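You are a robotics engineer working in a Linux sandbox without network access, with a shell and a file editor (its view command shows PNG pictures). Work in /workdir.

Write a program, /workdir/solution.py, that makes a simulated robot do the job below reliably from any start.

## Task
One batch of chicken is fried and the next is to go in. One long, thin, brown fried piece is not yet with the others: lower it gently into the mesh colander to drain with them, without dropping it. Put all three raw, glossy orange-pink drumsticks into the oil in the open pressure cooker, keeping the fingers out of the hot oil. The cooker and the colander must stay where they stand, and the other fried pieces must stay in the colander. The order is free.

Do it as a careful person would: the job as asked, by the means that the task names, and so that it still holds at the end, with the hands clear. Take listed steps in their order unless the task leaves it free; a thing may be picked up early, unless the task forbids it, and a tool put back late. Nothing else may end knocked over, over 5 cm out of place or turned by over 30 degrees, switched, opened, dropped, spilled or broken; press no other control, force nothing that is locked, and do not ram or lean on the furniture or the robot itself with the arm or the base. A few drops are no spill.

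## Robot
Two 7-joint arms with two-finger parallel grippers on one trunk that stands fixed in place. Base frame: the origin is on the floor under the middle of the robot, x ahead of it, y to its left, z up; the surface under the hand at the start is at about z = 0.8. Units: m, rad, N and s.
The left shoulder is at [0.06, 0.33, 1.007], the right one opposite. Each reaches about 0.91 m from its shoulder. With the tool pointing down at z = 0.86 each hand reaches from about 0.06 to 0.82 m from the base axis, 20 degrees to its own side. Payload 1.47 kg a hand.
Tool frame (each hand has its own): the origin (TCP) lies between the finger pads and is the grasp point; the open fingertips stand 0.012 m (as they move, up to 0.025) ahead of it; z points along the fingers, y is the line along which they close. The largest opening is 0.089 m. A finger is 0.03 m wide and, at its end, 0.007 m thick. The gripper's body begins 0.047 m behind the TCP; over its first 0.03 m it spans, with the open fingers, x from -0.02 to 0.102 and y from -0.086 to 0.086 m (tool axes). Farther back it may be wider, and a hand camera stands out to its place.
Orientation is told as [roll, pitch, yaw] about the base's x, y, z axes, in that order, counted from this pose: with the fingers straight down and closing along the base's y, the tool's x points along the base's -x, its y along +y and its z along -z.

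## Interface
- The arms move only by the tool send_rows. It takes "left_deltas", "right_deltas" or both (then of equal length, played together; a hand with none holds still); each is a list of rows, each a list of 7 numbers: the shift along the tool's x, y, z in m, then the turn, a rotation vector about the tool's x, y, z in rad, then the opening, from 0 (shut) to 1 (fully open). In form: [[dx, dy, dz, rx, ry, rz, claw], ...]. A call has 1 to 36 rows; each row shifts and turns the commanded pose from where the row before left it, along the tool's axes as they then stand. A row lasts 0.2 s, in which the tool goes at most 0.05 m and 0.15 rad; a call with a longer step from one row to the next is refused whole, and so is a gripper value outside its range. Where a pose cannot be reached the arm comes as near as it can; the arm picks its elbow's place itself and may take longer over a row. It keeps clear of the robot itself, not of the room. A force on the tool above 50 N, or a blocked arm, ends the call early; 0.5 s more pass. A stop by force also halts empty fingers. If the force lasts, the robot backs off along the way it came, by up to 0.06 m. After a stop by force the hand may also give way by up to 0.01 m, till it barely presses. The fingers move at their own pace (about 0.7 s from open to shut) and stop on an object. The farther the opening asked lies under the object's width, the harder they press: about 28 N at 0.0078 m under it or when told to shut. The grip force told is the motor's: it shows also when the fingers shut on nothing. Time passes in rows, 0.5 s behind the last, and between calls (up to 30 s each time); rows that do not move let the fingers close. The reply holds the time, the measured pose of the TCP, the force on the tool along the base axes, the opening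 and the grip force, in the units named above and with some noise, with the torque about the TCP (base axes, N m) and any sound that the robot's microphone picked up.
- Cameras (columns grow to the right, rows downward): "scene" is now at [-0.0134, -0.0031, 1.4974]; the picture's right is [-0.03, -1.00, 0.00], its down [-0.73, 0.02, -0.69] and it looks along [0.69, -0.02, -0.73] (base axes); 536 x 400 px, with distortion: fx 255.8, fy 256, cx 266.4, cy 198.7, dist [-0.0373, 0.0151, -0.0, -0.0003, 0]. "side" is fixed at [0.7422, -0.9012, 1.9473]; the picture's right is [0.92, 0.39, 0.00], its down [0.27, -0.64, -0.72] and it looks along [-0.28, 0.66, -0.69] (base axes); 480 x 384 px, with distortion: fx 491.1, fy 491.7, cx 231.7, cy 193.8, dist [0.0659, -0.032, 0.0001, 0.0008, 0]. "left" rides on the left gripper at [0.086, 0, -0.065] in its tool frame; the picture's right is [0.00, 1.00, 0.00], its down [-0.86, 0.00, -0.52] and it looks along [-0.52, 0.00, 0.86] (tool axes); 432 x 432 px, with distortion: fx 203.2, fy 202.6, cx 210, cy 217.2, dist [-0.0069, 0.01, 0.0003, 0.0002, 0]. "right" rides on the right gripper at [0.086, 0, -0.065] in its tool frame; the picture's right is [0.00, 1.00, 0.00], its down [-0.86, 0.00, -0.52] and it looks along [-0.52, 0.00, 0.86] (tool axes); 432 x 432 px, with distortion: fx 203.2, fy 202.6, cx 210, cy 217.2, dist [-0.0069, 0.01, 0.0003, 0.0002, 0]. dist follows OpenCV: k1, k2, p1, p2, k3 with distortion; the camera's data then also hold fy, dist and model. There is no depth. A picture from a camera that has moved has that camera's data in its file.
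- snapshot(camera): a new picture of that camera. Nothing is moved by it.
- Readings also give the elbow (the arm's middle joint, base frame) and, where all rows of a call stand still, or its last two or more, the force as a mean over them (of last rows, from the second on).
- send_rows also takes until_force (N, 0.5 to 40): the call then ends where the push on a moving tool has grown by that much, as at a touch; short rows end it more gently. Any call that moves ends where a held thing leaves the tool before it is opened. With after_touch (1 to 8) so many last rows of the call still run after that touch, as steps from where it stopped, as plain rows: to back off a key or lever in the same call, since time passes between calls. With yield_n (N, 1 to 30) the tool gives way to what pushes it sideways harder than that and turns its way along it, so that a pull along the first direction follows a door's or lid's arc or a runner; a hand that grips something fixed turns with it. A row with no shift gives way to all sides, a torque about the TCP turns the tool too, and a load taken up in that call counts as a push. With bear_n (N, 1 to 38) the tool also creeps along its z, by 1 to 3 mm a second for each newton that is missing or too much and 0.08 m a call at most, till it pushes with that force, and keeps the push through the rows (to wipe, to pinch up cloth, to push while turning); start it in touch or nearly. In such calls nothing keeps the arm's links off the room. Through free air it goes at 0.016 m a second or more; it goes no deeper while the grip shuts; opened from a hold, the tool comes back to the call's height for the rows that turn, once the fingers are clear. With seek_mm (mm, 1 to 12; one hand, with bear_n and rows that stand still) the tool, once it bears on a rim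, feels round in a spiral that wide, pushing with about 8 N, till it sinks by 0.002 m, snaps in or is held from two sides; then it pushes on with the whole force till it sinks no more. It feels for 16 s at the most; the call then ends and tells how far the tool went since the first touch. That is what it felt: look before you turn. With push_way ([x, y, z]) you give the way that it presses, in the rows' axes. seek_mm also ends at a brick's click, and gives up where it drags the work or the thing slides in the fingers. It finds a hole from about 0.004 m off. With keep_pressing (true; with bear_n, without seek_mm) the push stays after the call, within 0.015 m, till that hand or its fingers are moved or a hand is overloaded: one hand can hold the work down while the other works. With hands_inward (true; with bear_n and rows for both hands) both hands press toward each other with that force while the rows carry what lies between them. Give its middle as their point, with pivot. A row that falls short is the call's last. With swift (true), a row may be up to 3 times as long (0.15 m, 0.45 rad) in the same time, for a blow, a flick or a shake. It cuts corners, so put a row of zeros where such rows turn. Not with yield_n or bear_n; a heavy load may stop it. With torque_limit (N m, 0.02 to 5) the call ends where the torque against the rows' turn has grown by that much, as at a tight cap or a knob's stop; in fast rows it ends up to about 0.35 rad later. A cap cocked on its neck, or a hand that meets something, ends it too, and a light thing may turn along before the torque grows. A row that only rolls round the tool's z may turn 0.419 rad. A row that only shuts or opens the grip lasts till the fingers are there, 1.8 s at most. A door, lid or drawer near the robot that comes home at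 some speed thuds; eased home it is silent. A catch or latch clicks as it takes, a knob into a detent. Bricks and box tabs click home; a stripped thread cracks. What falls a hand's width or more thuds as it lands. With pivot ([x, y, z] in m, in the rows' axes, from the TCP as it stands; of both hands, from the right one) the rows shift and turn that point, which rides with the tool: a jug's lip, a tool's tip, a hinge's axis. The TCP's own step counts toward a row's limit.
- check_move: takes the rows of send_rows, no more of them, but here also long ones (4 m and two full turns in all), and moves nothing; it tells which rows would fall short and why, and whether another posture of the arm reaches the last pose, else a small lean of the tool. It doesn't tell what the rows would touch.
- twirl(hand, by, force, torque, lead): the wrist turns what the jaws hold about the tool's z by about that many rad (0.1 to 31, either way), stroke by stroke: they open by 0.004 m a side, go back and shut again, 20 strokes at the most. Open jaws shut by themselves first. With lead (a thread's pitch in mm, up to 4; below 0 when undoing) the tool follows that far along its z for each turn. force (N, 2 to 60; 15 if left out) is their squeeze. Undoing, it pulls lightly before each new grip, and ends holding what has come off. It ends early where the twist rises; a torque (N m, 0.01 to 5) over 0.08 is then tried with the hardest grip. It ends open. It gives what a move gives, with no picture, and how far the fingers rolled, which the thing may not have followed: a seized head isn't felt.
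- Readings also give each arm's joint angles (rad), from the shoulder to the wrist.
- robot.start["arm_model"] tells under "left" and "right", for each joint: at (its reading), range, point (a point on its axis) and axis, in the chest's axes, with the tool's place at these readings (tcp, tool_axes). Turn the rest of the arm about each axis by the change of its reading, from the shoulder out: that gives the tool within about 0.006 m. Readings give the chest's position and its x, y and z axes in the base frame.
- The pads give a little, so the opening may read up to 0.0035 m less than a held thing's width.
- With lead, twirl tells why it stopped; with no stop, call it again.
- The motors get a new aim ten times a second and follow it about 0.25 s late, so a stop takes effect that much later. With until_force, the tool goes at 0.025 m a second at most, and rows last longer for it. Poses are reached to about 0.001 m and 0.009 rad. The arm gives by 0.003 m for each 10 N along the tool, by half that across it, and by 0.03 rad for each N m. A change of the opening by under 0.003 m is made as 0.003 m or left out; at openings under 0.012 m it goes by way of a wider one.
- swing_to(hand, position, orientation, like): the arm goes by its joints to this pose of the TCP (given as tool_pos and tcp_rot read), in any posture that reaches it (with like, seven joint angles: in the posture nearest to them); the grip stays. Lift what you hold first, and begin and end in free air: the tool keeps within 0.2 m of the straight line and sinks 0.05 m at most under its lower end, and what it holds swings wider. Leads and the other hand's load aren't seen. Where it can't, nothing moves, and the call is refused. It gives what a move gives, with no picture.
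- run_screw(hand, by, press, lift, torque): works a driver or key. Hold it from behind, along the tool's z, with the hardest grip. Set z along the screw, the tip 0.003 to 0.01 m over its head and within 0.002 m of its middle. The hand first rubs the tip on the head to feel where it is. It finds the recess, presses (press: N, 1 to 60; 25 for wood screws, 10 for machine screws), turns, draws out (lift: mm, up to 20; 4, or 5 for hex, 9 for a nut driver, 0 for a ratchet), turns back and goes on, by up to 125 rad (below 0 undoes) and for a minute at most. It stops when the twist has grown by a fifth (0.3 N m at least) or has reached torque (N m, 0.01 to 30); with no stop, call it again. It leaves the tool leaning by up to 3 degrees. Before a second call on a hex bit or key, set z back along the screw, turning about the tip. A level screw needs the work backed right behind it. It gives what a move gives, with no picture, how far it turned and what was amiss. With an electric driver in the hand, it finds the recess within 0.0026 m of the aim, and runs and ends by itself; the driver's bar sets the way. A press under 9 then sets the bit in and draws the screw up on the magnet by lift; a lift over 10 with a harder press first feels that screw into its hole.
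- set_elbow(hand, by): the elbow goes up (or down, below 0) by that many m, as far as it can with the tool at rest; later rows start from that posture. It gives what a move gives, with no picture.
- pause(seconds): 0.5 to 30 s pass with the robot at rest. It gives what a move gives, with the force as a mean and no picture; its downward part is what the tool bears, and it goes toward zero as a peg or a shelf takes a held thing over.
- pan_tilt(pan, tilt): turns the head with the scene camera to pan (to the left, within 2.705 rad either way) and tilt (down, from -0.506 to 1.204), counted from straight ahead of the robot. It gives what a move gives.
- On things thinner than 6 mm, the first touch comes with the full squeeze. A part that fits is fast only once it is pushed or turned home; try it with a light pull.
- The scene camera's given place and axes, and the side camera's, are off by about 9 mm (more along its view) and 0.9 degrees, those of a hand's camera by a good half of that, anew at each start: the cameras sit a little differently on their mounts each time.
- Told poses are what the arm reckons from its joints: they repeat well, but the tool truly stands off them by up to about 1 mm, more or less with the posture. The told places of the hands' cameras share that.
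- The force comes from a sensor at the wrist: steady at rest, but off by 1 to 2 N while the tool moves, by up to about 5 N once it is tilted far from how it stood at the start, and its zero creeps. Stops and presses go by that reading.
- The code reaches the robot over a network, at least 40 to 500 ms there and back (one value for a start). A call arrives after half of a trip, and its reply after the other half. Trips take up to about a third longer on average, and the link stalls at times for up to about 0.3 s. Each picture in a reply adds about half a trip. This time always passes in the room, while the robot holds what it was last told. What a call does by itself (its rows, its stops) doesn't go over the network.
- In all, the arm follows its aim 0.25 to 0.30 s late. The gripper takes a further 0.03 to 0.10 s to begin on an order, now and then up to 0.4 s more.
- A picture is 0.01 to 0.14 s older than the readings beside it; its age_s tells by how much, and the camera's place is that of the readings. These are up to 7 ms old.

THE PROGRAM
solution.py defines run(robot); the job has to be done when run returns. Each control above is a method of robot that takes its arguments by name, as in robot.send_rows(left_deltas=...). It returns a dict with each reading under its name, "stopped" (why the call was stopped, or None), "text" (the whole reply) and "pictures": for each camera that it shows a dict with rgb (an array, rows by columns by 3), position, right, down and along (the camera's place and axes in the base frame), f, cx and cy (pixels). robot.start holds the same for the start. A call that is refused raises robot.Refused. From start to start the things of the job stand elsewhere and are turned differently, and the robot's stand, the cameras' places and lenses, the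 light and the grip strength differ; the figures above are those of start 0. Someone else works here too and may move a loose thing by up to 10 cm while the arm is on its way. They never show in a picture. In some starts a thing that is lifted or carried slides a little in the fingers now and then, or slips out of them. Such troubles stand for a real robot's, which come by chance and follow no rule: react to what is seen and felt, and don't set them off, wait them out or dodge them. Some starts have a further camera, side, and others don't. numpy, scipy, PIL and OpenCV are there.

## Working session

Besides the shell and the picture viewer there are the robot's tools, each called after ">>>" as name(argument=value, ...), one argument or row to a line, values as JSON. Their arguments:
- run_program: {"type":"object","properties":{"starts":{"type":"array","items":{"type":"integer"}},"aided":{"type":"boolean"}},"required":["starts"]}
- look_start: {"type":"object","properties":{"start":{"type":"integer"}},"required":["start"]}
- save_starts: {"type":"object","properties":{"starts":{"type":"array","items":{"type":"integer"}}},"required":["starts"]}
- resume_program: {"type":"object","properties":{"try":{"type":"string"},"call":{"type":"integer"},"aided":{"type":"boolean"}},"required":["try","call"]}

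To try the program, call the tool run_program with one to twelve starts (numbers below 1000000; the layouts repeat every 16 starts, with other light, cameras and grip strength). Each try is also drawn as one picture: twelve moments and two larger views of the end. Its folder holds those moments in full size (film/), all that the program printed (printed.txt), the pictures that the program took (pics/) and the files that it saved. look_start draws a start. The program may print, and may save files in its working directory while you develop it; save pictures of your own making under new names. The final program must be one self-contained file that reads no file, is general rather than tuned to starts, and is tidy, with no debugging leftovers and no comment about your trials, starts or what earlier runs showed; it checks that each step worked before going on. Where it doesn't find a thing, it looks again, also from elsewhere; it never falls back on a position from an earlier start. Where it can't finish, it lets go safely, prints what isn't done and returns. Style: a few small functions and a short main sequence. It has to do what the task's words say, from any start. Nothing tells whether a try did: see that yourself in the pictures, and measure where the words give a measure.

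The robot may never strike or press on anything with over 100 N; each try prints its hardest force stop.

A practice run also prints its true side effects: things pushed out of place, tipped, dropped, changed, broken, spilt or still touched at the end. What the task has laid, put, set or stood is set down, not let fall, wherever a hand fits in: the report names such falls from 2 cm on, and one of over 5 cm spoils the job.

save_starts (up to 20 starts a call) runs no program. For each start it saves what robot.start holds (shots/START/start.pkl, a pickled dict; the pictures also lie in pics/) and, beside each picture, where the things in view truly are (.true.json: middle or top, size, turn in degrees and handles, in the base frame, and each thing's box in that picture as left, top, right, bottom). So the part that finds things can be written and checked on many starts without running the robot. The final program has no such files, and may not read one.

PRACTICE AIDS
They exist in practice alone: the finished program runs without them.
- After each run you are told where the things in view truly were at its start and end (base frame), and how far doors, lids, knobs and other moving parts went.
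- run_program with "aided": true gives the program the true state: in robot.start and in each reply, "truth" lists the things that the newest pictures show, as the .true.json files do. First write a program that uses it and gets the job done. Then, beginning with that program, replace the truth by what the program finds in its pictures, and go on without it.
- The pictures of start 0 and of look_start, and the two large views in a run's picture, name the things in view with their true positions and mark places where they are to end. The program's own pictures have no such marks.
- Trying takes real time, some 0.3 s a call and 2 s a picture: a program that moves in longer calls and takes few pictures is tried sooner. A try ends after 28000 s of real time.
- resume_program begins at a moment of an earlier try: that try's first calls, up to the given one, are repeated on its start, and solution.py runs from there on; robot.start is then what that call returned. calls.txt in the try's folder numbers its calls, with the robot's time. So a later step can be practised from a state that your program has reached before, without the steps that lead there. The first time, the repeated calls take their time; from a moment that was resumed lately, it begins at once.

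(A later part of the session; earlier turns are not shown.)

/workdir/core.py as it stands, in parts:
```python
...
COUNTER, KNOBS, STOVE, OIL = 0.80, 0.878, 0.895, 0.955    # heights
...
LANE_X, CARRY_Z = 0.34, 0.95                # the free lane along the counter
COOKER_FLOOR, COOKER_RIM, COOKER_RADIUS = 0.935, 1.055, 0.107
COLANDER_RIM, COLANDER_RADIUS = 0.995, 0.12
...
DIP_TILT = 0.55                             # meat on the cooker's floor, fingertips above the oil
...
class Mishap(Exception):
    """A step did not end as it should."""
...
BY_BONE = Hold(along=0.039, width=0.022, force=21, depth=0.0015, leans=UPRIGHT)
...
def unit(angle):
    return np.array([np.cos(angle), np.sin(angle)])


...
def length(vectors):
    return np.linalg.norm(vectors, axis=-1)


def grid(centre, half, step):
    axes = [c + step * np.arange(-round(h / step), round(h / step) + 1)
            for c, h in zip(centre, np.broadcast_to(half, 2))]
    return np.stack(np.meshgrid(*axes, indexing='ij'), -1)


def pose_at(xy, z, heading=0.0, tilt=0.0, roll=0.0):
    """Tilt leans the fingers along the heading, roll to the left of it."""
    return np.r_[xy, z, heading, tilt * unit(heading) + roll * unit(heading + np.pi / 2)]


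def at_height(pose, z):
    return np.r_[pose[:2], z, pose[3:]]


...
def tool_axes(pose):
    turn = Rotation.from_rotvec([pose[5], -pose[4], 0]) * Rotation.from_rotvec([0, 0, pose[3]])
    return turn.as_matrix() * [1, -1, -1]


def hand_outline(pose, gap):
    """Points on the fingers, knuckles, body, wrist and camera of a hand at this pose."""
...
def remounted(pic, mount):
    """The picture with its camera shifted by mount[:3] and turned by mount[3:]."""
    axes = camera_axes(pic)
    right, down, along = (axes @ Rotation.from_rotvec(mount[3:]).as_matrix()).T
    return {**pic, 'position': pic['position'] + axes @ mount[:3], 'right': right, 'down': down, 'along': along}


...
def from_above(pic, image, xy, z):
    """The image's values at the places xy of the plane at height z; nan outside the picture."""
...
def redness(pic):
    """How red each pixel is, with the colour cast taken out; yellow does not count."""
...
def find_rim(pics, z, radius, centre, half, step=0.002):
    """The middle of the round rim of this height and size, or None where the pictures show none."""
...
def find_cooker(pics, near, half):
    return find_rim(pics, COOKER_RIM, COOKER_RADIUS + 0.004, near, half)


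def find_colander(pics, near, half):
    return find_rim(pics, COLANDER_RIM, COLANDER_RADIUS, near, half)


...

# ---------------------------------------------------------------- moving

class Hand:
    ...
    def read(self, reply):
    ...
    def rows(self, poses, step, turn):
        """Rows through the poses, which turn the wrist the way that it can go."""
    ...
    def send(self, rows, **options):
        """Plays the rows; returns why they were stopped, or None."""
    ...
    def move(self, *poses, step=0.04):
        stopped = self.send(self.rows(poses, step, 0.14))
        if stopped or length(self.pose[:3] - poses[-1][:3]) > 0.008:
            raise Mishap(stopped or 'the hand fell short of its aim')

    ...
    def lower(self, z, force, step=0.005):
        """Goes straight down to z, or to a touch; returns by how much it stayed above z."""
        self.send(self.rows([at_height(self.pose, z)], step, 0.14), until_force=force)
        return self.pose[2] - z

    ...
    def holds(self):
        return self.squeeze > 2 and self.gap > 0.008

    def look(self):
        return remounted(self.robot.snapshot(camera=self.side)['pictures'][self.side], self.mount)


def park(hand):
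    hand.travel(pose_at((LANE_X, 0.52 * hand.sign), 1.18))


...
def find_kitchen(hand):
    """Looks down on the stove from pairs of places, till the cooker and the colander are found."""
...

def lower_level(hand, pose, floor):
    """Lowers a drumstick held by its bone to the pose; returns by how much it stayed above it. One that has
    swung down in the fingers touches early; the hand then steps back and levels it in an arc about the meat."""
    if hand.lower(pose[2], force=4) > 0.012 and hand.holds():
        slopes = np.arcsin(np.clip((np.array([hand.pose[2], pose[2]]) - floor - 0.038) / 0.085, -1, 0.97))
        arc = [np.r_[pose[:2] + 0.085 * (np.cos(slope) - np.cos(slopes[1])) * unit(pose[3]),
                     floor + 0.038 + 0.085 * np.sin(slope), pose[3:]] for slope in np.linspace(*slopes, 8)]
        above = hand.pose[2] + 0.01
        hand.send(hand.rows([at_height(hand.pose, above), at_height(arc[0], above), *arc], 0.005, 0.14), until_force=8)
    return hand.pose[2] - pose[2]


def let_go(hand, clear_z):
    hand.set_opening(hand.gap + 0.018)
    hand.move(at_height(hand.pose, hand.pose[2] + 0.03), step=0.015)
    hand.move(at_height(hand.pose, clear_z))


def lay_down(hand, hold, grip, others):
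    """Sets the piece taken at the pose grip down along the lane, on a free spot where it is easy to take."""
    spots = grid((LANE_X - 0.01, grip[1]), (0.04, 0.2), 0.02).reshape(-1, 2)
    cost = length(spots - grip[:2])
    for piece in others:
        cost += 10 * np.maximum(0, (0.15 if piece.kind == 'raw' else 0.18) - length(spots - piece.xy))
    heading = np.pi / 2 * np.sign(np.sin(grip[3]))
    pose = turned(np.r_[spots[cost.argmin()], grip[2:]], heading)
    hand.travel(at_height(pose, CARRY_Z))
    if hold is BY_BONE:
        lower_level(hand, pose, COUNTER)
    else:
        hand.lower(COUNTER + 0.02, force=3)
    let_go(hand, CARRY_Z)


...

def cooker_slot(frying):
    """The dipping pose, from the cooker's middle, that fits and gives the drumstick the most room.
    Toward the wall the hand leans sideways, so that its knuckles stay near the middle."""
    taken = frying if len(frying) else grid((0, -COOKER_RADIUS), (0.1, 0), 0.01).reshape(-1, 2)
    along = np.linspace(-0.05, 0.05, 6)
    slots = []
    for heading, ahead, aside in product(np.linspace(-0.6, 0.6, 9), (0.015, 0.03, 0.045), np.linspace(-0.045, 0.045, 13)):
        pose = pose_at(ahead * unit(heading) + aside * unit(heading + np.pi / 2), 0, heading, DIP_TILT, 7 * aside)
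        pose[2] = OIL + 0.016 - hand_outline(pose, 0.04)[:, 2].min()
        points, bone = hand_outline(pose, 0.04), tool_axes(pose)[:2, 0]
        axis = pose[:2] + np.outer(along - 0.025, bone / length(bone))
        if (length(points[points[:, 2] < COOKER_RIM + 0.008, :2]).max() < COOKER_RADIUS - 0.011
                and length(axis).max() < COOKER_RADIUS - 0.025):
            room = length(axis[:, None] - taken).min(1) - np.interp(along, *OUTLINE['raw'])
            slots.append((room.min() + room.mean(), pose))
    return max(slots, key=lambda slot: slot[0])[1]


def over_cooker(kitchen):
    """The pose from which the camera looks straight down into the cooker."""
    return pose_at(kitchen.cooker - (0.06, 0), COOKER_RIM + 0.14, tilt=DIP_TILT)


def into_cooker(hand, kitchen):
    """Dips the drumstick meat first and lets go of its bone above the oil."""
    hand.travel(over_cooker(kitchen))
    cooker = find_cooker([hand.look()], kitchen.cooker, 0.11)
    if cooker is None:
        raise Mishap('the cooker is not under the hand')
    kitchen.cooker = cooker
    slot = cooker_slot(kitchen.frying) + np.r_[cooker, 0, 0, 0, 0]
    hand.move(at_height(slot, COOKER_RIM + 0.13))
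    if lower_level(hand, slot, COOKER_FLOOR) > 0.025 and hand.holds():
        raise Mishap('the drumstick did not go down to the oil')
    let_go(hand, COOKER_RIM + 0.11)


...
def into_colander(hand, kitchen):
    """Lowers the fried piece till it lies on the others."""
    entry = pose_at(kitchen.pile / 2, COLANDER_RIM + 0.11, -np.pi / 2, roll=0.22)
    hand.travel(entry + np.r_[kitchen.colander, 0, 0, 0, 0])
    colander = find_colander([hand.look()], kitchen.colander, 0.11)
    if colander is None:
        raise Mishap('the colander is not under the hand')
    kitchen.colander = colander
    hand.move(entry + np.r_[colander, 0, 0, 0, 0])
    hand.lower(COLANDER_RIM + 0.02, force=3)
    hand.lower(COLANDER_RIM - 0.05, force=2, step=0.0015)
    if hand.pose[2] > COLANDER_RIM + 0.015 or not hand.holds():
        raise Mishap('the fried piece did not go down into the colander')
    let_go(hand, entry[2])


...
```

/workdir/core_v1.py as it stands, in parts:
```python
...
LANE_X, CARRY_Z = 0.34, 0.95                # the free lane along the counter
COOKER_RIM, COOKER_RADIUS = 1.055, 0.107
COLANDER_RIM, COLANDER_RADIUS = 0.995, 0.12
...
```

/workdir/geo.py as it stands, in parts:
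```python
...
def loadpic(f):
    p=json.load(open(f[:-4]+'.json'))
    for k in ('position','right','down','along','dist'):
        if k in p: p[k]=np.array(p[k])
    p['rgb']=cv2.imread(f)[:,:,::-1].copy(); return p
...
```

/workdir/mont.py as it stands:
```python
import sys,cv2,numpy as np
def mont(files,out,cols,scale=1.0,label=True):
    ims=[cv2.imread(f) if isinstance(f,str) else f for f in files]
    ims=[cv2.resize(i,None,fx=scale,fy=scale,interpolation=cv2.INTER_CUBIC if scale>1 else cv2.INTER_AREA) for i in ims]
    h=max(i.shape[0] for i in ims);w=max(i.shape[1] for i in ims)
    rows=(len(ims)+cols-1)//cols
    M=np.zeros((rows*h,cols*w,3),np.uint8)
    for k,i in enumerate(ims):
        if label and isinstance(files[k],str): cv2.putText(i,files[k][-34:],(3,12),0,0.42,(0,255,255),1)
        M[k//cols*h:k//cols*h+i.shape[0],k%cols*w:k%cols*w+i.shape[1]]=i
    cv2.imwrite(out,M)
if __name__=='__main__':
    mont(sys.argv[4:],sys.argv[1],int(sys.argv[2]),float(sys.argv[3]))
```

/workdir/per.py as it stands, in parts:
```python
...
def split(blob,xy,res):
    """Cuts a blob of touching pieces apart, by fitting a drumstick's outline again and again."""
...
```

>>> run_program(
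  starts=[201,207],
  aided=true,
)

```text
start 201: the program ran to its end; ended at 688 s after 335 calls; force stops 0; side effects: none; picture: runs/015_start201/film.png
truly, at the start (base frame, m): long fried chicken piece middle [0.351, -0.093, 0.819], turned -90.0 degrees; colander top [0.609, -0.002, 0.916], turned -90.0 degrees; marinated drumstick middle [0.368, 0.422, 0.822], turned -91.0 degrees; cooker top [0.672, 0.24, 0.935], turned -83.0 degrees; marinated drumstick middle [0.248, 0.355, 0.82], turned 113.0 degrees; marinated drumstick middle [0.401, 0.095, 0.82], turned 178.0 degrees; fried drumstick middle [0.565, -0.012, 0.936], turned -90.0 degrees; fried thigh middle [0.594, 0.055, 0.943], turned -90.0 degrees; mesh colander middle [0.609, -0.002, 0.945], turned -90.0 degrees; fried thigh middle [0.615, -0.061, 0.938], turned -90.0 degrees
truly, at the end (base frame, m): long fried chicken piece middle [0.621, 0.005, 0.976], turned 106.0 degrees; colander top [0.609, -0.002, 0.916], turned -90.0 degrees; marinated drumstick middle [0.368, 0.422, 0.822], turned -91.0 degrees; cooker top [0.672, 0.24, 0.935], turned -83.0 degrees; marinated drumstick middle [0.289, 0.222, 0.82], turned 96.0 degrees; marinated drumstick middle [0.401, 0.095, 0.82], turned 178.0 degrees; egg bowl middle [0.565, -0.56, 0.835], turned -90.0 degrees; raw chicken plate middle [0.535, 0.535, 0.809], turned -90.0 degrees; skimmer middle [0.33, 0.673, 0.802], turned -90.0 degrees
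truly, parts that move: right burner knob turns from 0 (shut) to 170 (open) degrees: -0 at the start, -0 to -0 on the way, -0 at the end; middle burner knob turns from 0 (shut) to 170 (open) degrees: -0 at the start, -0 to -0 on the way, -0 at the end; left burner knob turns from 0 (shut) to 170 (open) degrees: -0 at the start, -0 to -0 on the way, -0 at the end; left pan cupboard door turns from 0 (shut) to 108 (open) degrees: 0 at the start, 0 to 0 on the way, 0 at the end
Starting afresh: the drumstick did not go down to the oil
Starting afresh: the drumstick did not go down to the oil
Starting afresh: stopped in row 2 (left hand): the held thing left the tool; the commanded pose is now the measured one
Starting afresh: the drumstick did not go down to the oil
Starting afresh: the drumstick did not go down to the oil
Starting afresh: the drumstick did not go down to the oil
Starting afresh: the drumstick did not go down to the oil
Starting afresh: the drumstick did not go down to the oil
Starting afresh: the drumstick did not go down to the oil
Starting afresh: the drumstick did not go down to the oil
0 of 3 drumsticks in the oil, 1 of 1 fried piece in the colander

start 207: the program ran to its end; ended at 284 s after 162 calls; force stops 0; side effects: marinated drumstick was let fall 5 cm into its place; picture: runs/015_start207/film.png
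truly, at the start (base frame, m): long fried chicken piece middle [0.351, -0.328, 0.819], turned -90.0 degrees; colander top [0.609, -0.002, 0.916], turned -90.0 degrees; marinated drumstick middle [0.365, 0.152, 0.822], turned 147.0 degrees; marinated drumstick middle [0.316, 0.299, 0.82], turned -101.0 degrees; marinated drumstick middle [0.301, -0.084, 0.82], turned -163.0 degrees; fried drumstick middle [0.565, -0.012, 0.936], turned -90.0 degrees
truly, at the end (base frame, m): long fried chicken piece middle [0.618, 0.002, 0.975], turned 101.0 degrees; colander top [0.609, -0.002, 0.916], turned -90.0 degrees; marinated drumstick middle [0.71, 0.256, 0.959], turned -32.0 degrees; cooker top [0.699, 0.247, 0.936], turned -86.0 degrees; marinated drumstick middle [0.691, 0.21, 0.956], turned -30.0 degrees; marinated drumstick middle [0.747, 0.274, 0.956], turned 136.0 degrees; egg bowl middle [0.565, -0.56, 0.835], turned -90.0 degrees; steel plate middle [0.35, -0.333, 0.811], turned -90.0 degrees; raw chicken plate middle [0.535, 0.535, 0.809], turned -90.0 degrees; skimmer middle [0.33, 0.673, 0.802], turned -90.0 degrees
truly, parts that move: right burner knob turns from 0 (shut) to 170 (open) degrees: -0 at the start, -0 to -0 on the way, -0 at the end; middle burner knob turns from 0 (shut) to 170 (open) degrees: -0 at the start, -0 to -0 on the way, -0 at the end; left burner knob turns from 0 (shut) to 170 (open) degrees: -0 at the start, -0 to -0 on the way, -0 at the end; right pan cupboard door turns from 0 (shut) to 108 (open) degrees: 0 at the start, 0 to 0 on the way, 0 at the end
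Starting afresh: stopped in row 6 (left hand): the held thing left the tool; the commanded pose is now the measured one
Starting afresh: the raw piece is not where it was
3 of 3 drumsticks in the oil, 1 of 1 fried piece in the colander
```

```bash
cd /workdir && grep -B4 -A7 cooker_slot runs/015_start207/log.txt | cut -c1-200; echo; grep -m2 -B3 -A12 cooker_slot runs/015_start201/log.txt | cut -c1-200
```

```text
[36 56s] take -> None 
[37 64s]   l 36  [0.608 0.239 1.196] [-0.    0.56  3.14] gap 0.0201 8.1 F [ 0.2  0.1 -0.8] j7 0.206  
[38 64s]   truth long[ 0.351 -0.328  0.819]@-90 mari[0.365 0.152 0.822]@147 mari[0.316 0.299 0.82 ]@-101 mari[0.639 0.246 1.132]@-170
[38 64s] find_rim -> [0.678 0.246] 0.52
[38 64s] cooker_slot -> [0.03  0.037 1.004 0.    0.55  0.262] 
[39 66s]   l 3  [0.708 0.284 1.185] [-0.28  0.55  3.07] gap 0.0201 7.3 F [ 0.1  0.  -0.7] j7 0.328  
[40 71s]   l 36 uf [0.709 0.284 1.091] [-0.28  0.54  3.07] gap 0.0201 8.3 F [ 0.5  0.  -0.7] j7 0.436 stopped in row 21 (left hand): the force on the tool changed by as much as was asked; the commande
[41 79s]   l 36 uf [0.686 0.283 1.035] [-0.3   0.54  3.06] gap 0.0195 8.7 F [-3.9 -0.7 -0.8] j7 0.534  
[42 82s]   l 10 uf [0.708 0.283 1.004] [-0.3   0.54  3.06] gap 0.0201 8.0 F [-0.6 -0.1 -1.4] j7 0.583  
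[44 85s]   l 3  [0.709 0.283 1.034] [-0.3   0.54  3.06] gap 0.0384 0.0 F [ 0.3  0.  -0.1] j7 0.527  
[45 86s]   l 4  [0.708 0.283 1.164] [-0.3   0.54  3.06] gap 0.0384 0.0 F [-0.1 -0.1  0.1] j7 0.342  
[45 86s] into_cooker -> None 
--
[66 115s] take -> None 
[67 121s]   l 26  [0.619 0.247 1.195] [-0.    0.55  3.14] gap 0.0204 10.6 F [-0.1  0.  -1. ] j7 0.176  
[68 121s]   truth long[ 0.351 -0.328  0.819]@-90 mari[0.365 0.152 0.822]@147 mari[0.584 0.249 1.165]@2 mari[0.745 0.272 0.956]@141
[68 121s] find_rim -> [0.71  0.254] 0.53
[68 121s] cooker_slot -> [ 0.004 -0.048  1.004 -0.6    0.306 -0.527] 
[69 124s]   l 9  [0.713 0.206 1.186] [0.29 0.55 2.62] gap 0.0204 11.1 F [ 0.2 -0.2 -0.7] j7 -0.494  
[70 132s]   l 36 uf [0.712 0.206 1.01 ] [0.29 0.55 2.62] gap 0.0204 11.2 F [ 0.1 -0.3  0.8] j7 -0.71  
[71 132s]   l 1 uf [0.712 0.206 1.004] [0.29 0.55 2.62] gap 0.0204 10.6 F [ 0.2 -0.1  0.5] j7 -0.717  
[73 135s]   l 3  [0.711 0.206 1.034] [0.29 0.55 2.62] gap 0.0387 0.1 F [ 0.3 -0.3  0.3] j7 -0.684  
[74 136s]   l 4  [0.711 0.207 1.164] [0.29 0.55 2.62] gap 0.0387 0.1 F [0.  0.  0.3] j7 -0.52  
[74 136s] into_cooker -> None 
[75 139s]   l 9  [0.65  0.255 1.195] [ 0.    0.55 -3.14] gap 0.0888 0.1 F [0.4 0.  0.3] j7 0.192  
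--
[124 210s] take -> None 
[125 216s]   l 26  [0.652 0.252 1.195] [-0.    0.55  3.14] gap 0.0276 10.6 F [ 0.3  0.3 -1.1] j7 0.199  
[126 216s]   truth long[ 0.351 -0.328  0.819]@-90 mari[0.632 0.253 1.17 ]@-2 mari[0.691 0.21  0.956]@-30 mari[0.745 0.272 0.956]@141
[126 216s] find_rim -> [0.708 0.254] 0.46
[126 216s] cooker_slot -> [ 0.014 -0.007  0.998 -0.45   0.495 -0.239] 
[127 218s]   l 5  [0.721 0.246 1.187] [-0.    0.55  2.69] gap 0.0276 11.6 F [-0.3 -0.2 -0.1] j7 -0.3  
[128 226s]   l 36 uf [0.72  0.248 1.007] [0.   0.55 2.7 ] gap 0.0273 11.4 F [ 0.1  0.2 -1. ] j7 -0.36  
[129 227s]   l 2 uf [0.72  0.248 0.997] [0.   0.55 2.7 ] gap 0.0273 10.9 F [ 0.   0.  -0.7] j7 -0.36  
[131 229s]   l 2  [0.72  0.248 1.027] [0.   0.55 2.7 ] gap 0.0456 0.1 F [ 0.   0.1 -0.2] j7 -0.361  
[132 230s]   l 4  [0.719 0.248 1.164] [0.   0.55 2.7 ] gap 0.0456 0.0 F [0.5 0.2 0.1] j7 -0.316  
[132 230s] into_cooker -> None 
[133 232s]   l 5  [0.648 0.254 1.196] [0.   0.56 3.14] gap 0.0885 0.1 F [0. 0. 0.] j7 0.185  

[37 63s]   l 29  [0.611 0.239 1.195] [ 0.    0.55 -3.14] gap 0.0201 8.6 F [-0.9 -0.6 -1.3] j7 0.749  
[38 63s]   truth long[ 0.351 -0.093  0.819]@-90 mari[0.368 0.422 0.822]@-91 mari[0.597 0.238 1.137]@109 mari[0.401 0.095 0.82 ]@178
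[38 63s] find_rim -> [0.682 0.246] 0.48
[38 63s] cooker_slot -> [0.03  0.037 1.004 0.    0.55  0.262] 
[39 64s]   l 3  [0.712 0.282 1.184] [-0.3   0.54  3.05] gap 0.0201 9.3 F [-0.6 -0.6 -1.6] j7 0.569  
[40 71s]   l 36 uf [0.713 0.282 1.049] [-0.3   0.54  3.05] gap 0.0201 8.3 F [ 0.  -0.2 -1.2] j7 0.787 stopped in row 30 (left hand): the force on the tool changed by as much as was asked; the commande
[41 76s]   l 29 uf [0.683 0.282 1.047] [-0.3   0.55  3.06] gap 0.0204 9.4 F [-0.3 -0.4 -1. ] j7 0.84 stopped in row 20 (left hand): the force on the tool changed by as much as was asked; the commanded
[41 76s] into_cooker MISHAP the drumstick did not go down to the oil
[42 77s]   l 4  [0.683 0.282 1.17 ] [-0.3   0.55  3.06] gap 0.0204 8.0 F [-0.3  0.  -1.7] j7 0.634  
[43 83s]   l 28  [0.289 0.28  0.95 ] [ 0.    0.   -1.58] gap 0.0201 8.1 F [-0.2 -0.2 -1.3] j7 2.323  
[44 89s]   l 25 uf [0.29  0.28  0.826] [ 0.   -0.   -1.57] gap 0.0201 8.0 F [-0.1 -0.6  0.3] j7 2.353 stopped in row 25 (left hand): the force on the tool changed by as much as was asked; the commande
[46 91s]   l 3  [0.29  0.28  0.856] [ 0.   -0.   -1.57] gap 0.0384 0.1 F [-0.2 -0.7 -0.3] j7 2.332  
[47 93s]   l 3  [0.29 0.28 0.95] [ 0.   -0.   -1.57] gap 0.0384 0.0 F [ 0.1 -0.5 -0.4] j7 2.321  
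[47 93s] lay_down -> None 
[48 97s]   l 16  [0.361 0.198 1.2  ] [-0.   -0.    3.14] gap 0.0887 0.1 F [ 0.2 -0.4  0. ] j7 0.956  
[49 97s]   truth long[ 0.351 -0.093  0.819]@-90 mari[0.368 0.422 0.822]@-91 mari[0.289 0.232 0.82 ]@95 mari[0.401 0.095 0.82 ]@178
--
[67 125s]   l 27  [0.623 0.248 1.194] [-0.    0.55 -3.14] gap 0.0204 8.7 F [ 0.1 -0.3 -1.8] j7 0.707  
[68 125s]   truth long[ 0.351 -0.093  0.819]@-90 mari[0.368 0.422 0.822]@-91 mari[0.608 0.247 1.139]@105 mari[0.401 0.095 0.82 ]@178
[68 125s] find_rim -> [0.684 0.246] 0.45
[68 125s] cooker_slot -> [0.03  0.037 1.004 0.    0.55  0.262] 
[69 127s]   l 3  [0.714 0.284 1.184] [-0.29  0.54  3.06] gap 0.0204 8.8 F [ 0.   0.1 -2. ] j7 0.562  
[70 133s]   l 36 uf [0.715 0.283 1.048] [-0.29  0.54  3.06] gap 0.0204 9.3 F [-0.2 -0.2 -1. ] j7 0.784 stopped in row 30 (left hand): the force on the tool changed by as much as was asked; the command
[71 138s]   l 28 uf [0.688 0.282 1.045] [-0.3   0.55  3.06] gap 0.0204 8.6 F [-0.6 -0.2 -0.7] j7 0.836 stopped in row 19 (left hand): the force on the tool changed by as much as was asked; the command
[71 138s] into_cooker MISHAP the drumstick did not go down to the oil
[72 139s]   l 4  [0.688 0.282 1.17 ] [-0.3   0.55  3.06] gap 0.0204 8.8 F [-0.3 -0.5 -2.1] j7 0.627  
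[73 146s]   l 28  [0.29  0.277 0.95 ] [ 0.    0.   -1.57] gap 0.0204 8.9 F [-0.2  0.  -0.8] j7 2.32  
[74 152s]   l 25 uf [0.291 0.277 0.826] [ 0.   -0.   -1.57] gap 0.0204 8.3 F [ 0.2 -0.1  0.5] j7 2.349 stopped in row 25 (left hand): the force on the tool changed by as much as was asked; the command
[76 154s]   l 3  [0.29  0.276 0.856] [ 0.   -0.   -1.57] gap 0.0388 0.1 F [ 0.  -0.7 -0.5] j7 2.33  
[77 155s]   l 3  [0.291 0.276 0.951] [ 0.   -0.   -1.57] gap 0.0388 0.1 F [-0.4 -0.2  0. ] j7 2.32  
[77 155s] lay_down -> None 
[78 159s]   l 16  [0.36  0.199 1.199] [-0.   -0.    3.14] gap 0.0887 0.0 F [-0.4 -0.7 -0.2] j7 0.944  
[79 159s]   truth long[ 0.351 -0.093  0.819]@-90 mari[0.368 0.422 0.822]@-91 mari[0.29 0.23 0.82]@96 mari[0.401 0.095 0.82 ]@178
```

```bash
cd /workdir && for r in runs/014_* runs/015_start201; do echo $r $(grep -h "find_rim" $r/log.txt | sed 's/.*-> //' | tr '\n' ' '); grep -h fit_mount $r/log.txt | sed 's/.*-> /    /' | tail -1; done; ls runs/015_start201/pics | head -20; ls runs/015_start207/pics
```

```text
runs/014_start200 [0.672 0.238] 0.69 [ 0.61 -0.002] 0.72 [0.674 0.242] 0.55 [0.676 0.242] 0.55 [0.678 0.244] 0.57 [0.612 0.004] 0.39
    [-0.004  0.003 -0.006 -0.008  0.002 -0.008] 
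runs/014_start201 [0.67 0.238] 0.54 [ 0.608 -0.002] 0.71 [0.682 0.246] 0.46 [0.68 0.244] 0.44 [0.678 0.246] 0.45 [0.612 0.002] 0.53
    [-0.001  0.004  0.012 -0.006  0.007  0.003] 
runs/014_start202 [0.672 0.286] 0.6 [0.61 0.048] 0.72 [0.672 0.292] 0.52 [0.668 0.29 ] 0.52 [0.68 0.294] 0.56 [0.612 0.05 ] 0.55
    [ 0.    -0.005 -0.005 -0.004 -0.004  0.   ] 
runs/014_start203 [0.67 0.286] 0.57 [0.61 0.048] 0.7 [0.678 0.294] 0.49 [0.676 0.292] 0.51 [0.674 0.292] 0.5 [0.61 0.052] 0.49
    [ 0.001  0.    -0.001 -0.003 -0.    -0.008] 
runs/014_start204 [0.672 0.238] 0.59 [ 0.61 -0.002] 0.72 [0.68 0.244] 0.49 [0.678 0.246] 0.51 [0.678 0.246] 0.48 [0.61 0.002] 0.49
    [ 0.004  0.    -0.002 -0.008 -0.001  0.005] 
runs/014_start205 [0.672 0.288] 0.6 [0.608 0.048] 0.72 [0.678 0.296] 0.5 [0.668 0.29 ] 0.5 [0.676 0.294] 0.49 [0.612 0.052] 0.51
    [-0.003 -0.007 -0.014  0.003 -0.004  0.005] 
runs/014_start206 [0.674 0.236] 0.69 [ 0.608 -0.004] 0.73 [0.668 0.238] 0.59 [0.668 0.238] 0.56 [0.666 0.24 ] 0.52 [0.67 0.24] 0.55 [0.61 0.004] 0.45
    [ 0.003 -0.    -0.011 -0.007 -0.007  0.007] 
runs/014_start207 [0.67 0.24] 0.61 [0.61 0. ] 0.7 [0.676 0.246] 0.48 [0.676 0.246] 0.51 [0.676 0.246] 0.52 [ 0.612 -0.002] 0.56
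    [-0.001  0.003  0.009  0.006  0.001  0.001] 
runs/015_start201 [0.67 0.238] 0.54 [ 0.61 -0.002] 0.72 [0.682 0.246] 0.48 [0.684 0.246] 0.45 [0.682 0.244] 0.45 [0.684 0.246] 0.45 [0.684 0.246] 0.44 [0.682 0.244] 0.45 [0.682 0.246] 0.45 [0.68 0.244] 0.45 [0.68 0.244] 0.46 [ 0.61 -0. ] 0.51
    [-0.001  0.004  0.012 -0.006  0.007  0.002] 
000_left.json
000_left.png
000_right.json
000_right.png
000_scene.json
000_scene.png
000_side.json
000_side.png
002_right.json
002_right.png
005_right.json
005_right.png
007_right.json
007_right.png
011_left.json
011_left.png
014_left.json
014_left.png
016_left.json
016_left.png
000_left.json
000_left.png
000_right.json
000_right.png
000_scene.json
000_scene.png
000_side.json
000_side.png
002_right.json
002_right.png
005_right.json
005_right.png
007_right.json
007_right.png
011_left.json
011_left.png
014_left.json
014_left.png
016_left.json
016_left.png
019_left.json
019_left.png
021_left.json
021_left.png
023_left.json
023_left.png
027_left.json
027_left.png
047_left.json
047_left.png
059_left.json
059_left.png
062_left.json
062_left.png
065_left.json
065_left.png
085_left.json
085_left.png
095_left.json
095_left.png
097_left.json
097_left.png
101_left.json
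101_left.png
126_left.json
126_left.png
130_left.json
130_left.png
133_left.json
133_left.png
136_left.json
136_left.png
152_left.json
152_left.png
162_left.json
162_left.png
165_right.json
165_right.png
169_right.json
169_right.png
185_right.json
185_right.png
```

```bash
cd /workdir && python3 - <<'E'
import glob,cv2,numpy as np,geo
from mont import mont
fs=[]
for r,n in (('014_start201',2),('014_start204',1),('014_start206',3),('015_start201',1),('015_start207',1)):
    c=[f for f in sorted(glob.glob(f'runs/{r}/pics/*_left.png')) if geo.loadpic(f)['position'][0]>0.64]
    fs+=c[0:n] if r!='014_start206' else [c[0],c[2]]
    if r=='015_start207': fs.append(c[4])
print(fs)
mont(fs[:8],'v/a.png',4,0.9)
E
```

```text
['runs/014_start201/pics/048_left.png', 'runs/014_start201/pics/056_left.png', 'runs/014_start204/pics/047_left.png', 'runs/014_start206/pics/047_left.png', 'runs/014_start206/pics/085_left.png', 'runs/015_start201/pics/048_left.png', 'runs/015_start207/pics/047_left.png', 'runs/015_start207/pics/152_left.png']
```

View /workdir/v/a.png

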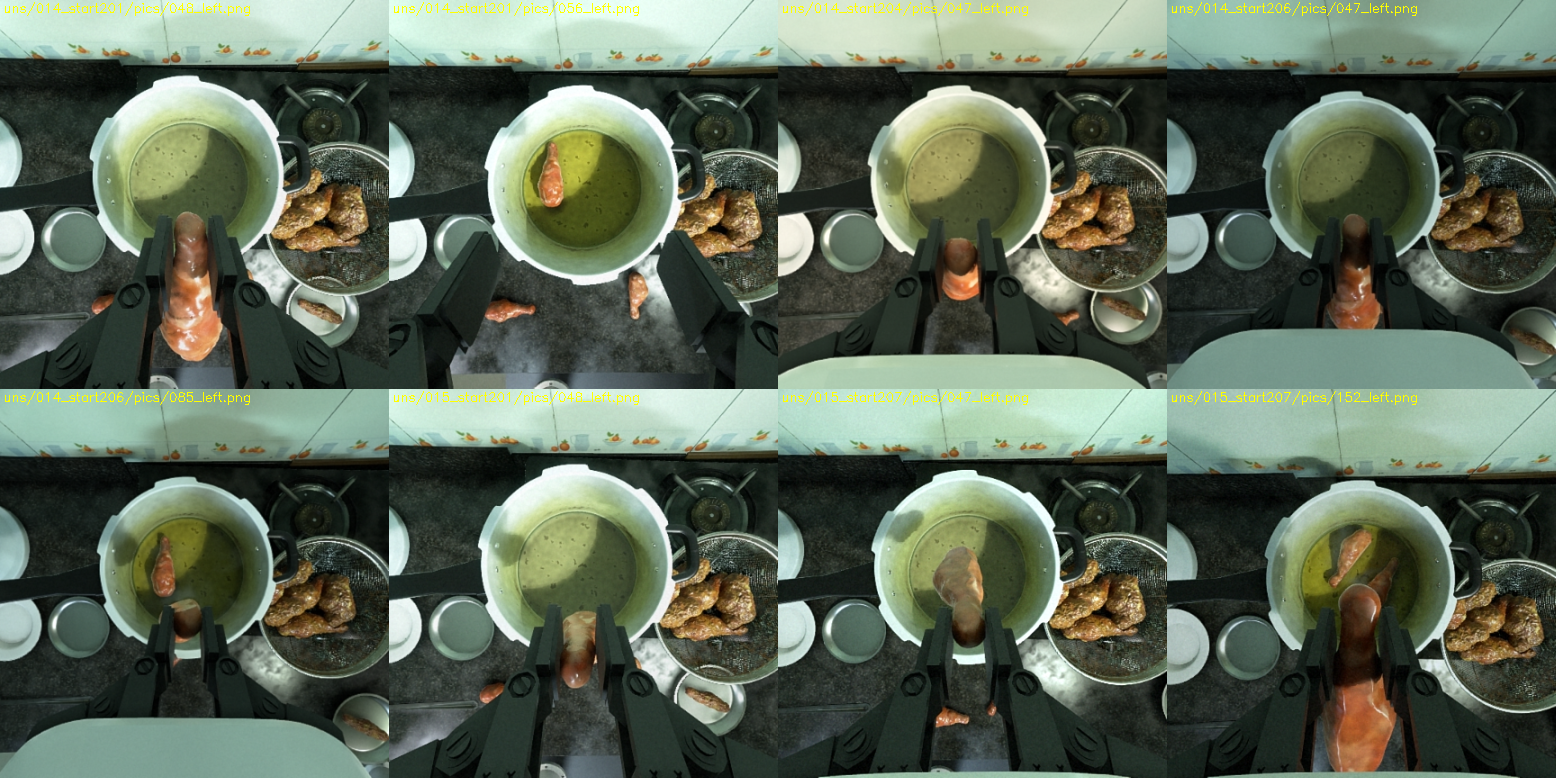

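```bash
cd /workdir && cat > t8.py <<'E'
import glob,re,sys,numpy as np,geo,core
from core import *
np.set_printoptions(precision=3,suppress=True,linewidth=200)
YC={0:-0.002}
def mounts(r):
    m=[np.array(l.split('[')[2].split(']')[0].split(),float) for l in open(r+'/log.txt') if 'fit_mount' in l]
    return dict(right=m[0],left=m[1])
res={}
for r in sorted(glob.glob('runs/014_*')):
    M=mounts(r); L=open(r+'/log.txt').read()
    yc=min((-0.052,-0.002,0.048),key=lambda y:abs(y-float(re.findall(r'find_rim -> \[ ?\S+ +(\S+?) ?\]',L)[1])))
    P=[remounted(geo.loadpic(f),M['left']) for f in sorted(glob.glob(r+'/pics/*_left.png'))]
    R=[remounted(geo.loadpic(f),M['right']) for f in sorted(glob.glob(r+'/pics/*_right.png'))]
    ck,cl=np.array([0.672,yc+0.242]),np.array([0.609,yc])
    for rad in (0.111,0.114,0.117,0.120):
        res.setdefault(('far',rad),[]).append(np.r_[find_rim(P[4:6],COOKER_RIM,rad,(0.62,0.12),0.25)-ck,find_rim.score])
        for p in P:
            if p['position'][0]>0.64: res.setdefault(('near',rad),[]).append(np.r_[find_rim([p],COOKER_RIM,rad,ck+0.004,0.11)-ck,find_rim.score])
    for rad in (0.117,0.12,0.123):
        res.setdefault(('colfar',rad),[]).append(np.r_[find_rim(P[4:6],COLANDER_RIM,rad,(0.62,0.12),0.25)-cl,find_rim.score])
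        c=find_rim(R[-1:],COLANDER_RIM,rad,cl+0.004,0.11)
        if c is not None: res.setdefault(('colnear',rad),[]).append(np.r_[c-cl,find_rim.score])
for k,v in sorted(res.items()):
    v=np.array(v);print(k,len(v),'mean',v.mean(0),'min',v.min(0),'max',v.max(0))
E
python3 t8.py
cat > t9.py <<'E'
import glob,re,sys,numpy as np,geo,core
from core import *
np.set_printoptions(precision=2,suppress=True,linewidth=200)
for r in sorted(glob.glob('runs/01[45]_*')):
    L=open(r+'/log.txt').read().split('\n')
    m=[np.array(l.split('[')[2].split(']')[0].split(),float) for l in L if 'fit_mount' in l][1]
    P=[remounted(geo.loadpic(f),m) for f in sorted(glob.glob(r+'/pics/*_left.png'))];P=[p for p in P if p['position'][0]>0.64]
    k=0
    for i,l in enumerate(L):
        if 'meat_in' in l and i>40: k+=1
        if 'cooker_slot' in l:
            p=P[k];k+=1
            tcp=np.array(L[i-3].split('[')[2].split(']')[0].split(),float)
            held=[np.array(m.split(),float) for m in re.findall(r'mari\[([^\]]*)\]',L[i-2]) if float(m.split()[2])>1.05][0]
            A=tool_axes(pose_at(tcp[:2],tcp[2],0,0.55)); red=redness(p); out=[]
            for a in (-0.05,-0.06,-0.07,-0.08):
                q=tcp+A@[a,0,0.003]
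                out.append(np.mean(from_above(p,red,grid(q[:2],(0.006,0.012),0.002),q[2])>0.08))
            print(r[5:],'held',((held-tcp)@A*1000).round(),np.array(out),'cam',((p['position']-tcp)@A*1000).round())
E
python3 t9.py
```

```text
('colfar', 0.117) 8 mean [-0.    -0.01   0.689] min [-0.003 -0.05   0.665] max [ 0.001 -0.002  0.706]
('colfar', 0.12) 8 mean [ 0.001 -0.007  0.716] min [-0.001 -0.048  0.699] max [ 0.001 -0.     0.738]
('colfar', 0.123) 8 mean [ 0.001 -0.005  0.621] min [-0.001 -0.046  0.573] max [0.003 0.002 0.659]
('colnear', 0.117) 8 mean [ 0.003 -0.004  0.484] min [ 0.    -0.052  0.432] max [0.006 0.006 0.522]
('colnear', 0.12) 8 mean [ 0.002 -0.002  0.495] min [ 0.    -0.05   0.403] max [0.004 0.006 0.553]
('colnear', 0.123) 7 mean [ 0.001 -0.001  0.423] min [ 0.    -0.046  0.331] max [0.004 0.008 0.494]
('far', 0.111) 8 mean [-0.001 -0.009  0.611] min [-0.002 -0.05   0.544] max [ 0.    -0.002  0.684]
('far', 0.114) 8 mean [ 0.001 -0.007  0.656] min [ 0.    -0.048  0.599] max [0.002 0.    0.731]
('far', 0.117) 8 mean [ 0.003 -0.005  0.654] min [ 0.    -0.046  0.606] max [0.006 0.002 0.709]
('far', 0.12) 8 mean [ 0.003 -0.004  0.611] min [ 0.    -0.046  0.576] max [0.004 0.004 0.648]
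('near', 0.111) 49 mean [ 0.001 -0.005  0.605] min [-0.006 -0.052  0.439] max [0.012 0.008 0.743]
('near', 0.114) 49 mean [ 0.002 -0.004  0.648] min [-0.002 -0.048  0.49 ] max [0.006 0.004 0.782]
('near', 0.117) 49 mean [ 0.003 -0.004  0.656] min [-0.002 -0.048  0.494] max [0.008 0.004 0.779]
('near', 0.12) 49 mean [ 0.003 -0.004  0.61 ] min [-0.002 -0.048  0.467] max [0.006 0.004 0.726]
014_start200 held [-44.  -2.   6.] [1. 1. 1. 1.] cam [ 86.  -2. -72.]
014_start200 held [-39.  -4.   4.] [1. 1. 1. 1.] cam [ 86.  -4. -71.]
014_start200 held [-40.  -9.   6.] [1.   1.   1.   0.99] cam [ 86.  -3. -72.]
014_start201 held [-42.  -1.   7.] [0.99 0.98 0.99 0.99] cam [ 75.  -1. -57.]
014_start201 held [-40.  -3.   4.] [0.98 0.98 0.98 0.99] cam [ 76.   0. -57.]
014_start201 held [-41.  -8.   6.] [1. 1. 1. 1.] cam [ 75.  -1. -57.]
014_start202 held [-40.  -4.   5.] [1. 1. 1. 1.] cam [ 93.  -0. -67.]
014_start202 held [-40.  -8.   6.] [1. 1. 1. 1.] cam [ 92.  -2. -67.]
014_start202 held [-43.  -1.  18.] [0.54 0.18 0.   0.  ] cam [ 92.   1. -67.]
014_start203 held [-41.  -3.   5.] [1. 1. 1. 1.] cam [ 87.   1. -65.]
014_start203 held [-43.  -9.   7.] [1.   1.   1.   0.99] cam [ 86.   1. -64.]
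014_start203 held [-41.  -5.   4.] [0.98 0.98 0.99 0.99] cam [ 86.   0. -66.]
014_start204 held [-40.   0.  23.] [0.08 0.   0.   0.  ] cam [ 87.   5. -66.]
014_start204 held [-41.  -8.   7.] [0.98 0.99 0.98 1.  ] cam [ 87.   5. -66.]
014_start204 held [-40.  -4.   4.] [0.93 0.92 0.96 0.96] cam [ 87.   5. -67.]
014_start205 held [-39.  -2.   6.] [1. 1. 1. 1.] cam [ 98.  -2. -72.]
014_start205 held [-40.  -8.   6.] [1.   1.   0.98 0.96] cam [ 98.  -3. -73.]
014_start205 held [-40.  -4.   4.] [0.98 0.99 1.   1.  ] cam [ 97.  -4. -72.]
014_start206 held [-41.  -2.   5.] [1. 1. 1. 1.] cam [ 92.   5. -74.]
014_start206 held [-31.  -6.  52.] [0. 0. 0. 0.] cam [ 91.   4. -74.]
014_start206 held [-35.   8.  13.] [1. 1. 1. 1.] cam [ 92.   3. -74.]
014_start206 held [-43.  -5.   4.] [1. 1. 1. 1.] cam [ 92.   4. -74.]
014_start207 held [-42.  -8.   5.] [1.   1.   0.98 0.98] cam [ 78.  -2. -60.]
014_start207 held [-41.  -2.   7.] [1. 1. 1. 1.] cam [ 78.  -3. -59.]
014_start207 held [-42.  -4.   5.] [0.98 0.97 1.   0.99] cam [ 78.  -2. -59.]
015_start201 held [-42.   1.  42.] [0. 0. 0. 0.] cam [ 76.  -2. -56.]
015_start201 held [-42.   1.  39.] [0. 0. 0. 0.] cam [ 76.  -2. -57.]
015_start201 held [-42.   1.  39.] [0. 0. 0. 0.] cam [ 75.  -2. -57.]
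015_start201 held [-41.   1.  37.] [0. 0. 0. 0.] cam [ 76.  -2. -56.]
015_start201 held [-44.   0.  37.] [0. 0. 0. 0.] cam [ 75.  -2. -58.]
015_start201 held [-43.   1.  39.] [0. 0. 0. 0.] cam [ 75.  -1. -57.]
015_start201 held [-43.   2.  41.] [0. 0. 0. 0.] cam [ 75.  -1. -56.]
015_start201 held [-40.   2.  41.] [0. 0. 0. 0.] cam [ 76.  -1. -56.]
015_start201 held [-40.   0.  40.] [0. 0. 0. 0.] cam [ 76.  -2. -57.]
015_start207 held [-7. -7. 71.] [0.16 0.34 0.33 0.18] cam [ 78.  -1. -59.]
015_start207 held [-46.  -2.   7.] [1. 1. 1. 1.] cam [ 78.  -2. -59.]
015_start207 held [-30.  -1.  11.] [1. 1. 1. 1.] cam [ 78.  -2. -59.]
```

```bash
cd /workdir && python3 - <<'E'
s=open('core.py').read()
a=s.index("def lower_level("); b=s.index("def let_go(")
s=s[:a]+'''def level_out(hand, pose):
    """A drumstick that hangs down from the fingers meets the counter early: an arc about its meat lays it flat."""
    slopes = np.arcsin(np.clip((np.array([hand.pose[2], pose[2]]) - COUNTER - 0.038) / 0.085, -1, 0.97))
    start = hand.pose[:2] - 0.085 * np.cos(slopes[0]) * unit(pose[3])
    arc = [np.r_[start + 0.085 * np.cos(slope) * unit(pose[3]), COUNTER + 0.038 + 0.085 * np.sin(slope), pose[3:]]
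           for slope in np.linspace(*slopes, 9)]
    hand.send(hand.rows(arc[1:], 0.005, 0.14), until_force=8)


'''+s[b:]
s=s.replace("""    if hold is BY_BONE:
        lower_level(hand, pose, COUNTER)
    else:
        hand.lower(COUNTER + 0.02, force=3)
""","""    if hand.lower(pose[2] - 0.005, force=3) > 0.02 and hold is BY_BONE:
        level_out(hand, pose)
""")
s=s.replace("if lower_level(hand, slot, COOKER_FLOOR) > 0.025 and hand.holds():","if hand.lower(slot[2], force=4) > 0.022 and hand.holds():")
s=s.replace("COOKER_FLOOR, COOKER_RIM, COOKER_RADIUS = 0.935, 1.055, 0.107","COOKER_RIM, COOKER_RADIUS = 1.055, 0.107")
s=s.replace("COOKER_RADIUS + 0.004, near","COOKER_RADIUS + 0.007, near")
s=s.replace('''# ---------------------------------------------------------------- moving
''','''def sticks_out(pic, pose):
    """Whether the meat of a drumstick held by its bone still stands out square to the fingers."""
    x, y, z = pose[:3] + tool_axes(pose) @ [-0.06, 0, 0.003]
    return np.mean(from_above(pic, redness(pic), grid((x, y), (0.006, 0.012), 0.002), z) > 0.08) > 0.6


# ---------------------------------------------------------------- moving
''')
s=s.replace('''    cooker = find_cooker([hand.look()], kitchen.cooker, 0.11)
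    if cooker is None:
        raise Mishap('the cooker is not under the hand')
    kitchen.cooker = cooker
    slot = cooker_slot(kitchen.frying) + np.r_[cooker, 0, 0, 0, 0]
    hand.move(at_height(slot, COOKER_RIM + 0.13))
''','''    pic = hand.look()
    if not sticks_out(pic, hand.pose):
        raise Mishap('the drumstick has swung down in the fingers')
    kitchen.cooker = confirmed(kitchen.cooker, find_cooker([pic], kitchen.cooker, 0.11))
    slot = cooker_slot(kitchen.frying) + np.r_[kitchen.cooker, 0, 0, 0, 0]
    hand.move(at_height(slot, COOKER_RIM + 0.1))
''')
s=s.replace('''    colander = find_colander([hand.look()], kitchen.colander, 0.11)
    if colander is None:
        raise Mishap('the colander is not under the hand')
    kitchen.colander = colander
    hand.move(entry + np.r_[colander, 0, 0, 0, 0])
''','''    kitchen.colander = confirmed(kitchen.colander, find_colander([hand.look()], kitchen.colander, 0.11))
    hand.move(entry + np.r_[kitchen.colander, 0, 0, 0, 0])
''')
s=s.replace('''def cooker_slot(frying):''','''def confirmed(known, seen):
    """A vessel's place: as first measured from two sides, unless a fresh look shows that it has been moved."""
    if seen is None:
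        raise Mishap('the vessel is not under the hand')
    return seen if length(seen - known) > 0.012 else known


def cooker_slot(frying):''')
open('core.py','w').write(s)
E
cat core.py > solution.py; cat >> solution.py <<'E'

def run(robot):
    T={t['name']:t for t in robot.start['truth']}
    y=T['long fried chicken piece']['centre'][1]
    tip={-0.333:0.941,-0.093:0.951,-0.009:0.957,-0.175:0.963}[round(y,3)]
    left,right=Hand(robot,'left'),Hand(robot,'right')
    park(right); k=find_kitchen(left)
    left.opening=0.022
    left.move(over_cooker(k))
    p=pose_at(k.cooker+(0.03,0),0,0,DIP_TILT); p[2]=tip-hand_outline(p,0.022)[:,2].min()
    left.move(at_height(p,1.15)); print('tip',tip,p,left.lower(p[2],4)); robot.pause(seconds=2); left.look()
    left.move(at_height(p,1.19)); park(left)
E
```

```text
(no output)
```

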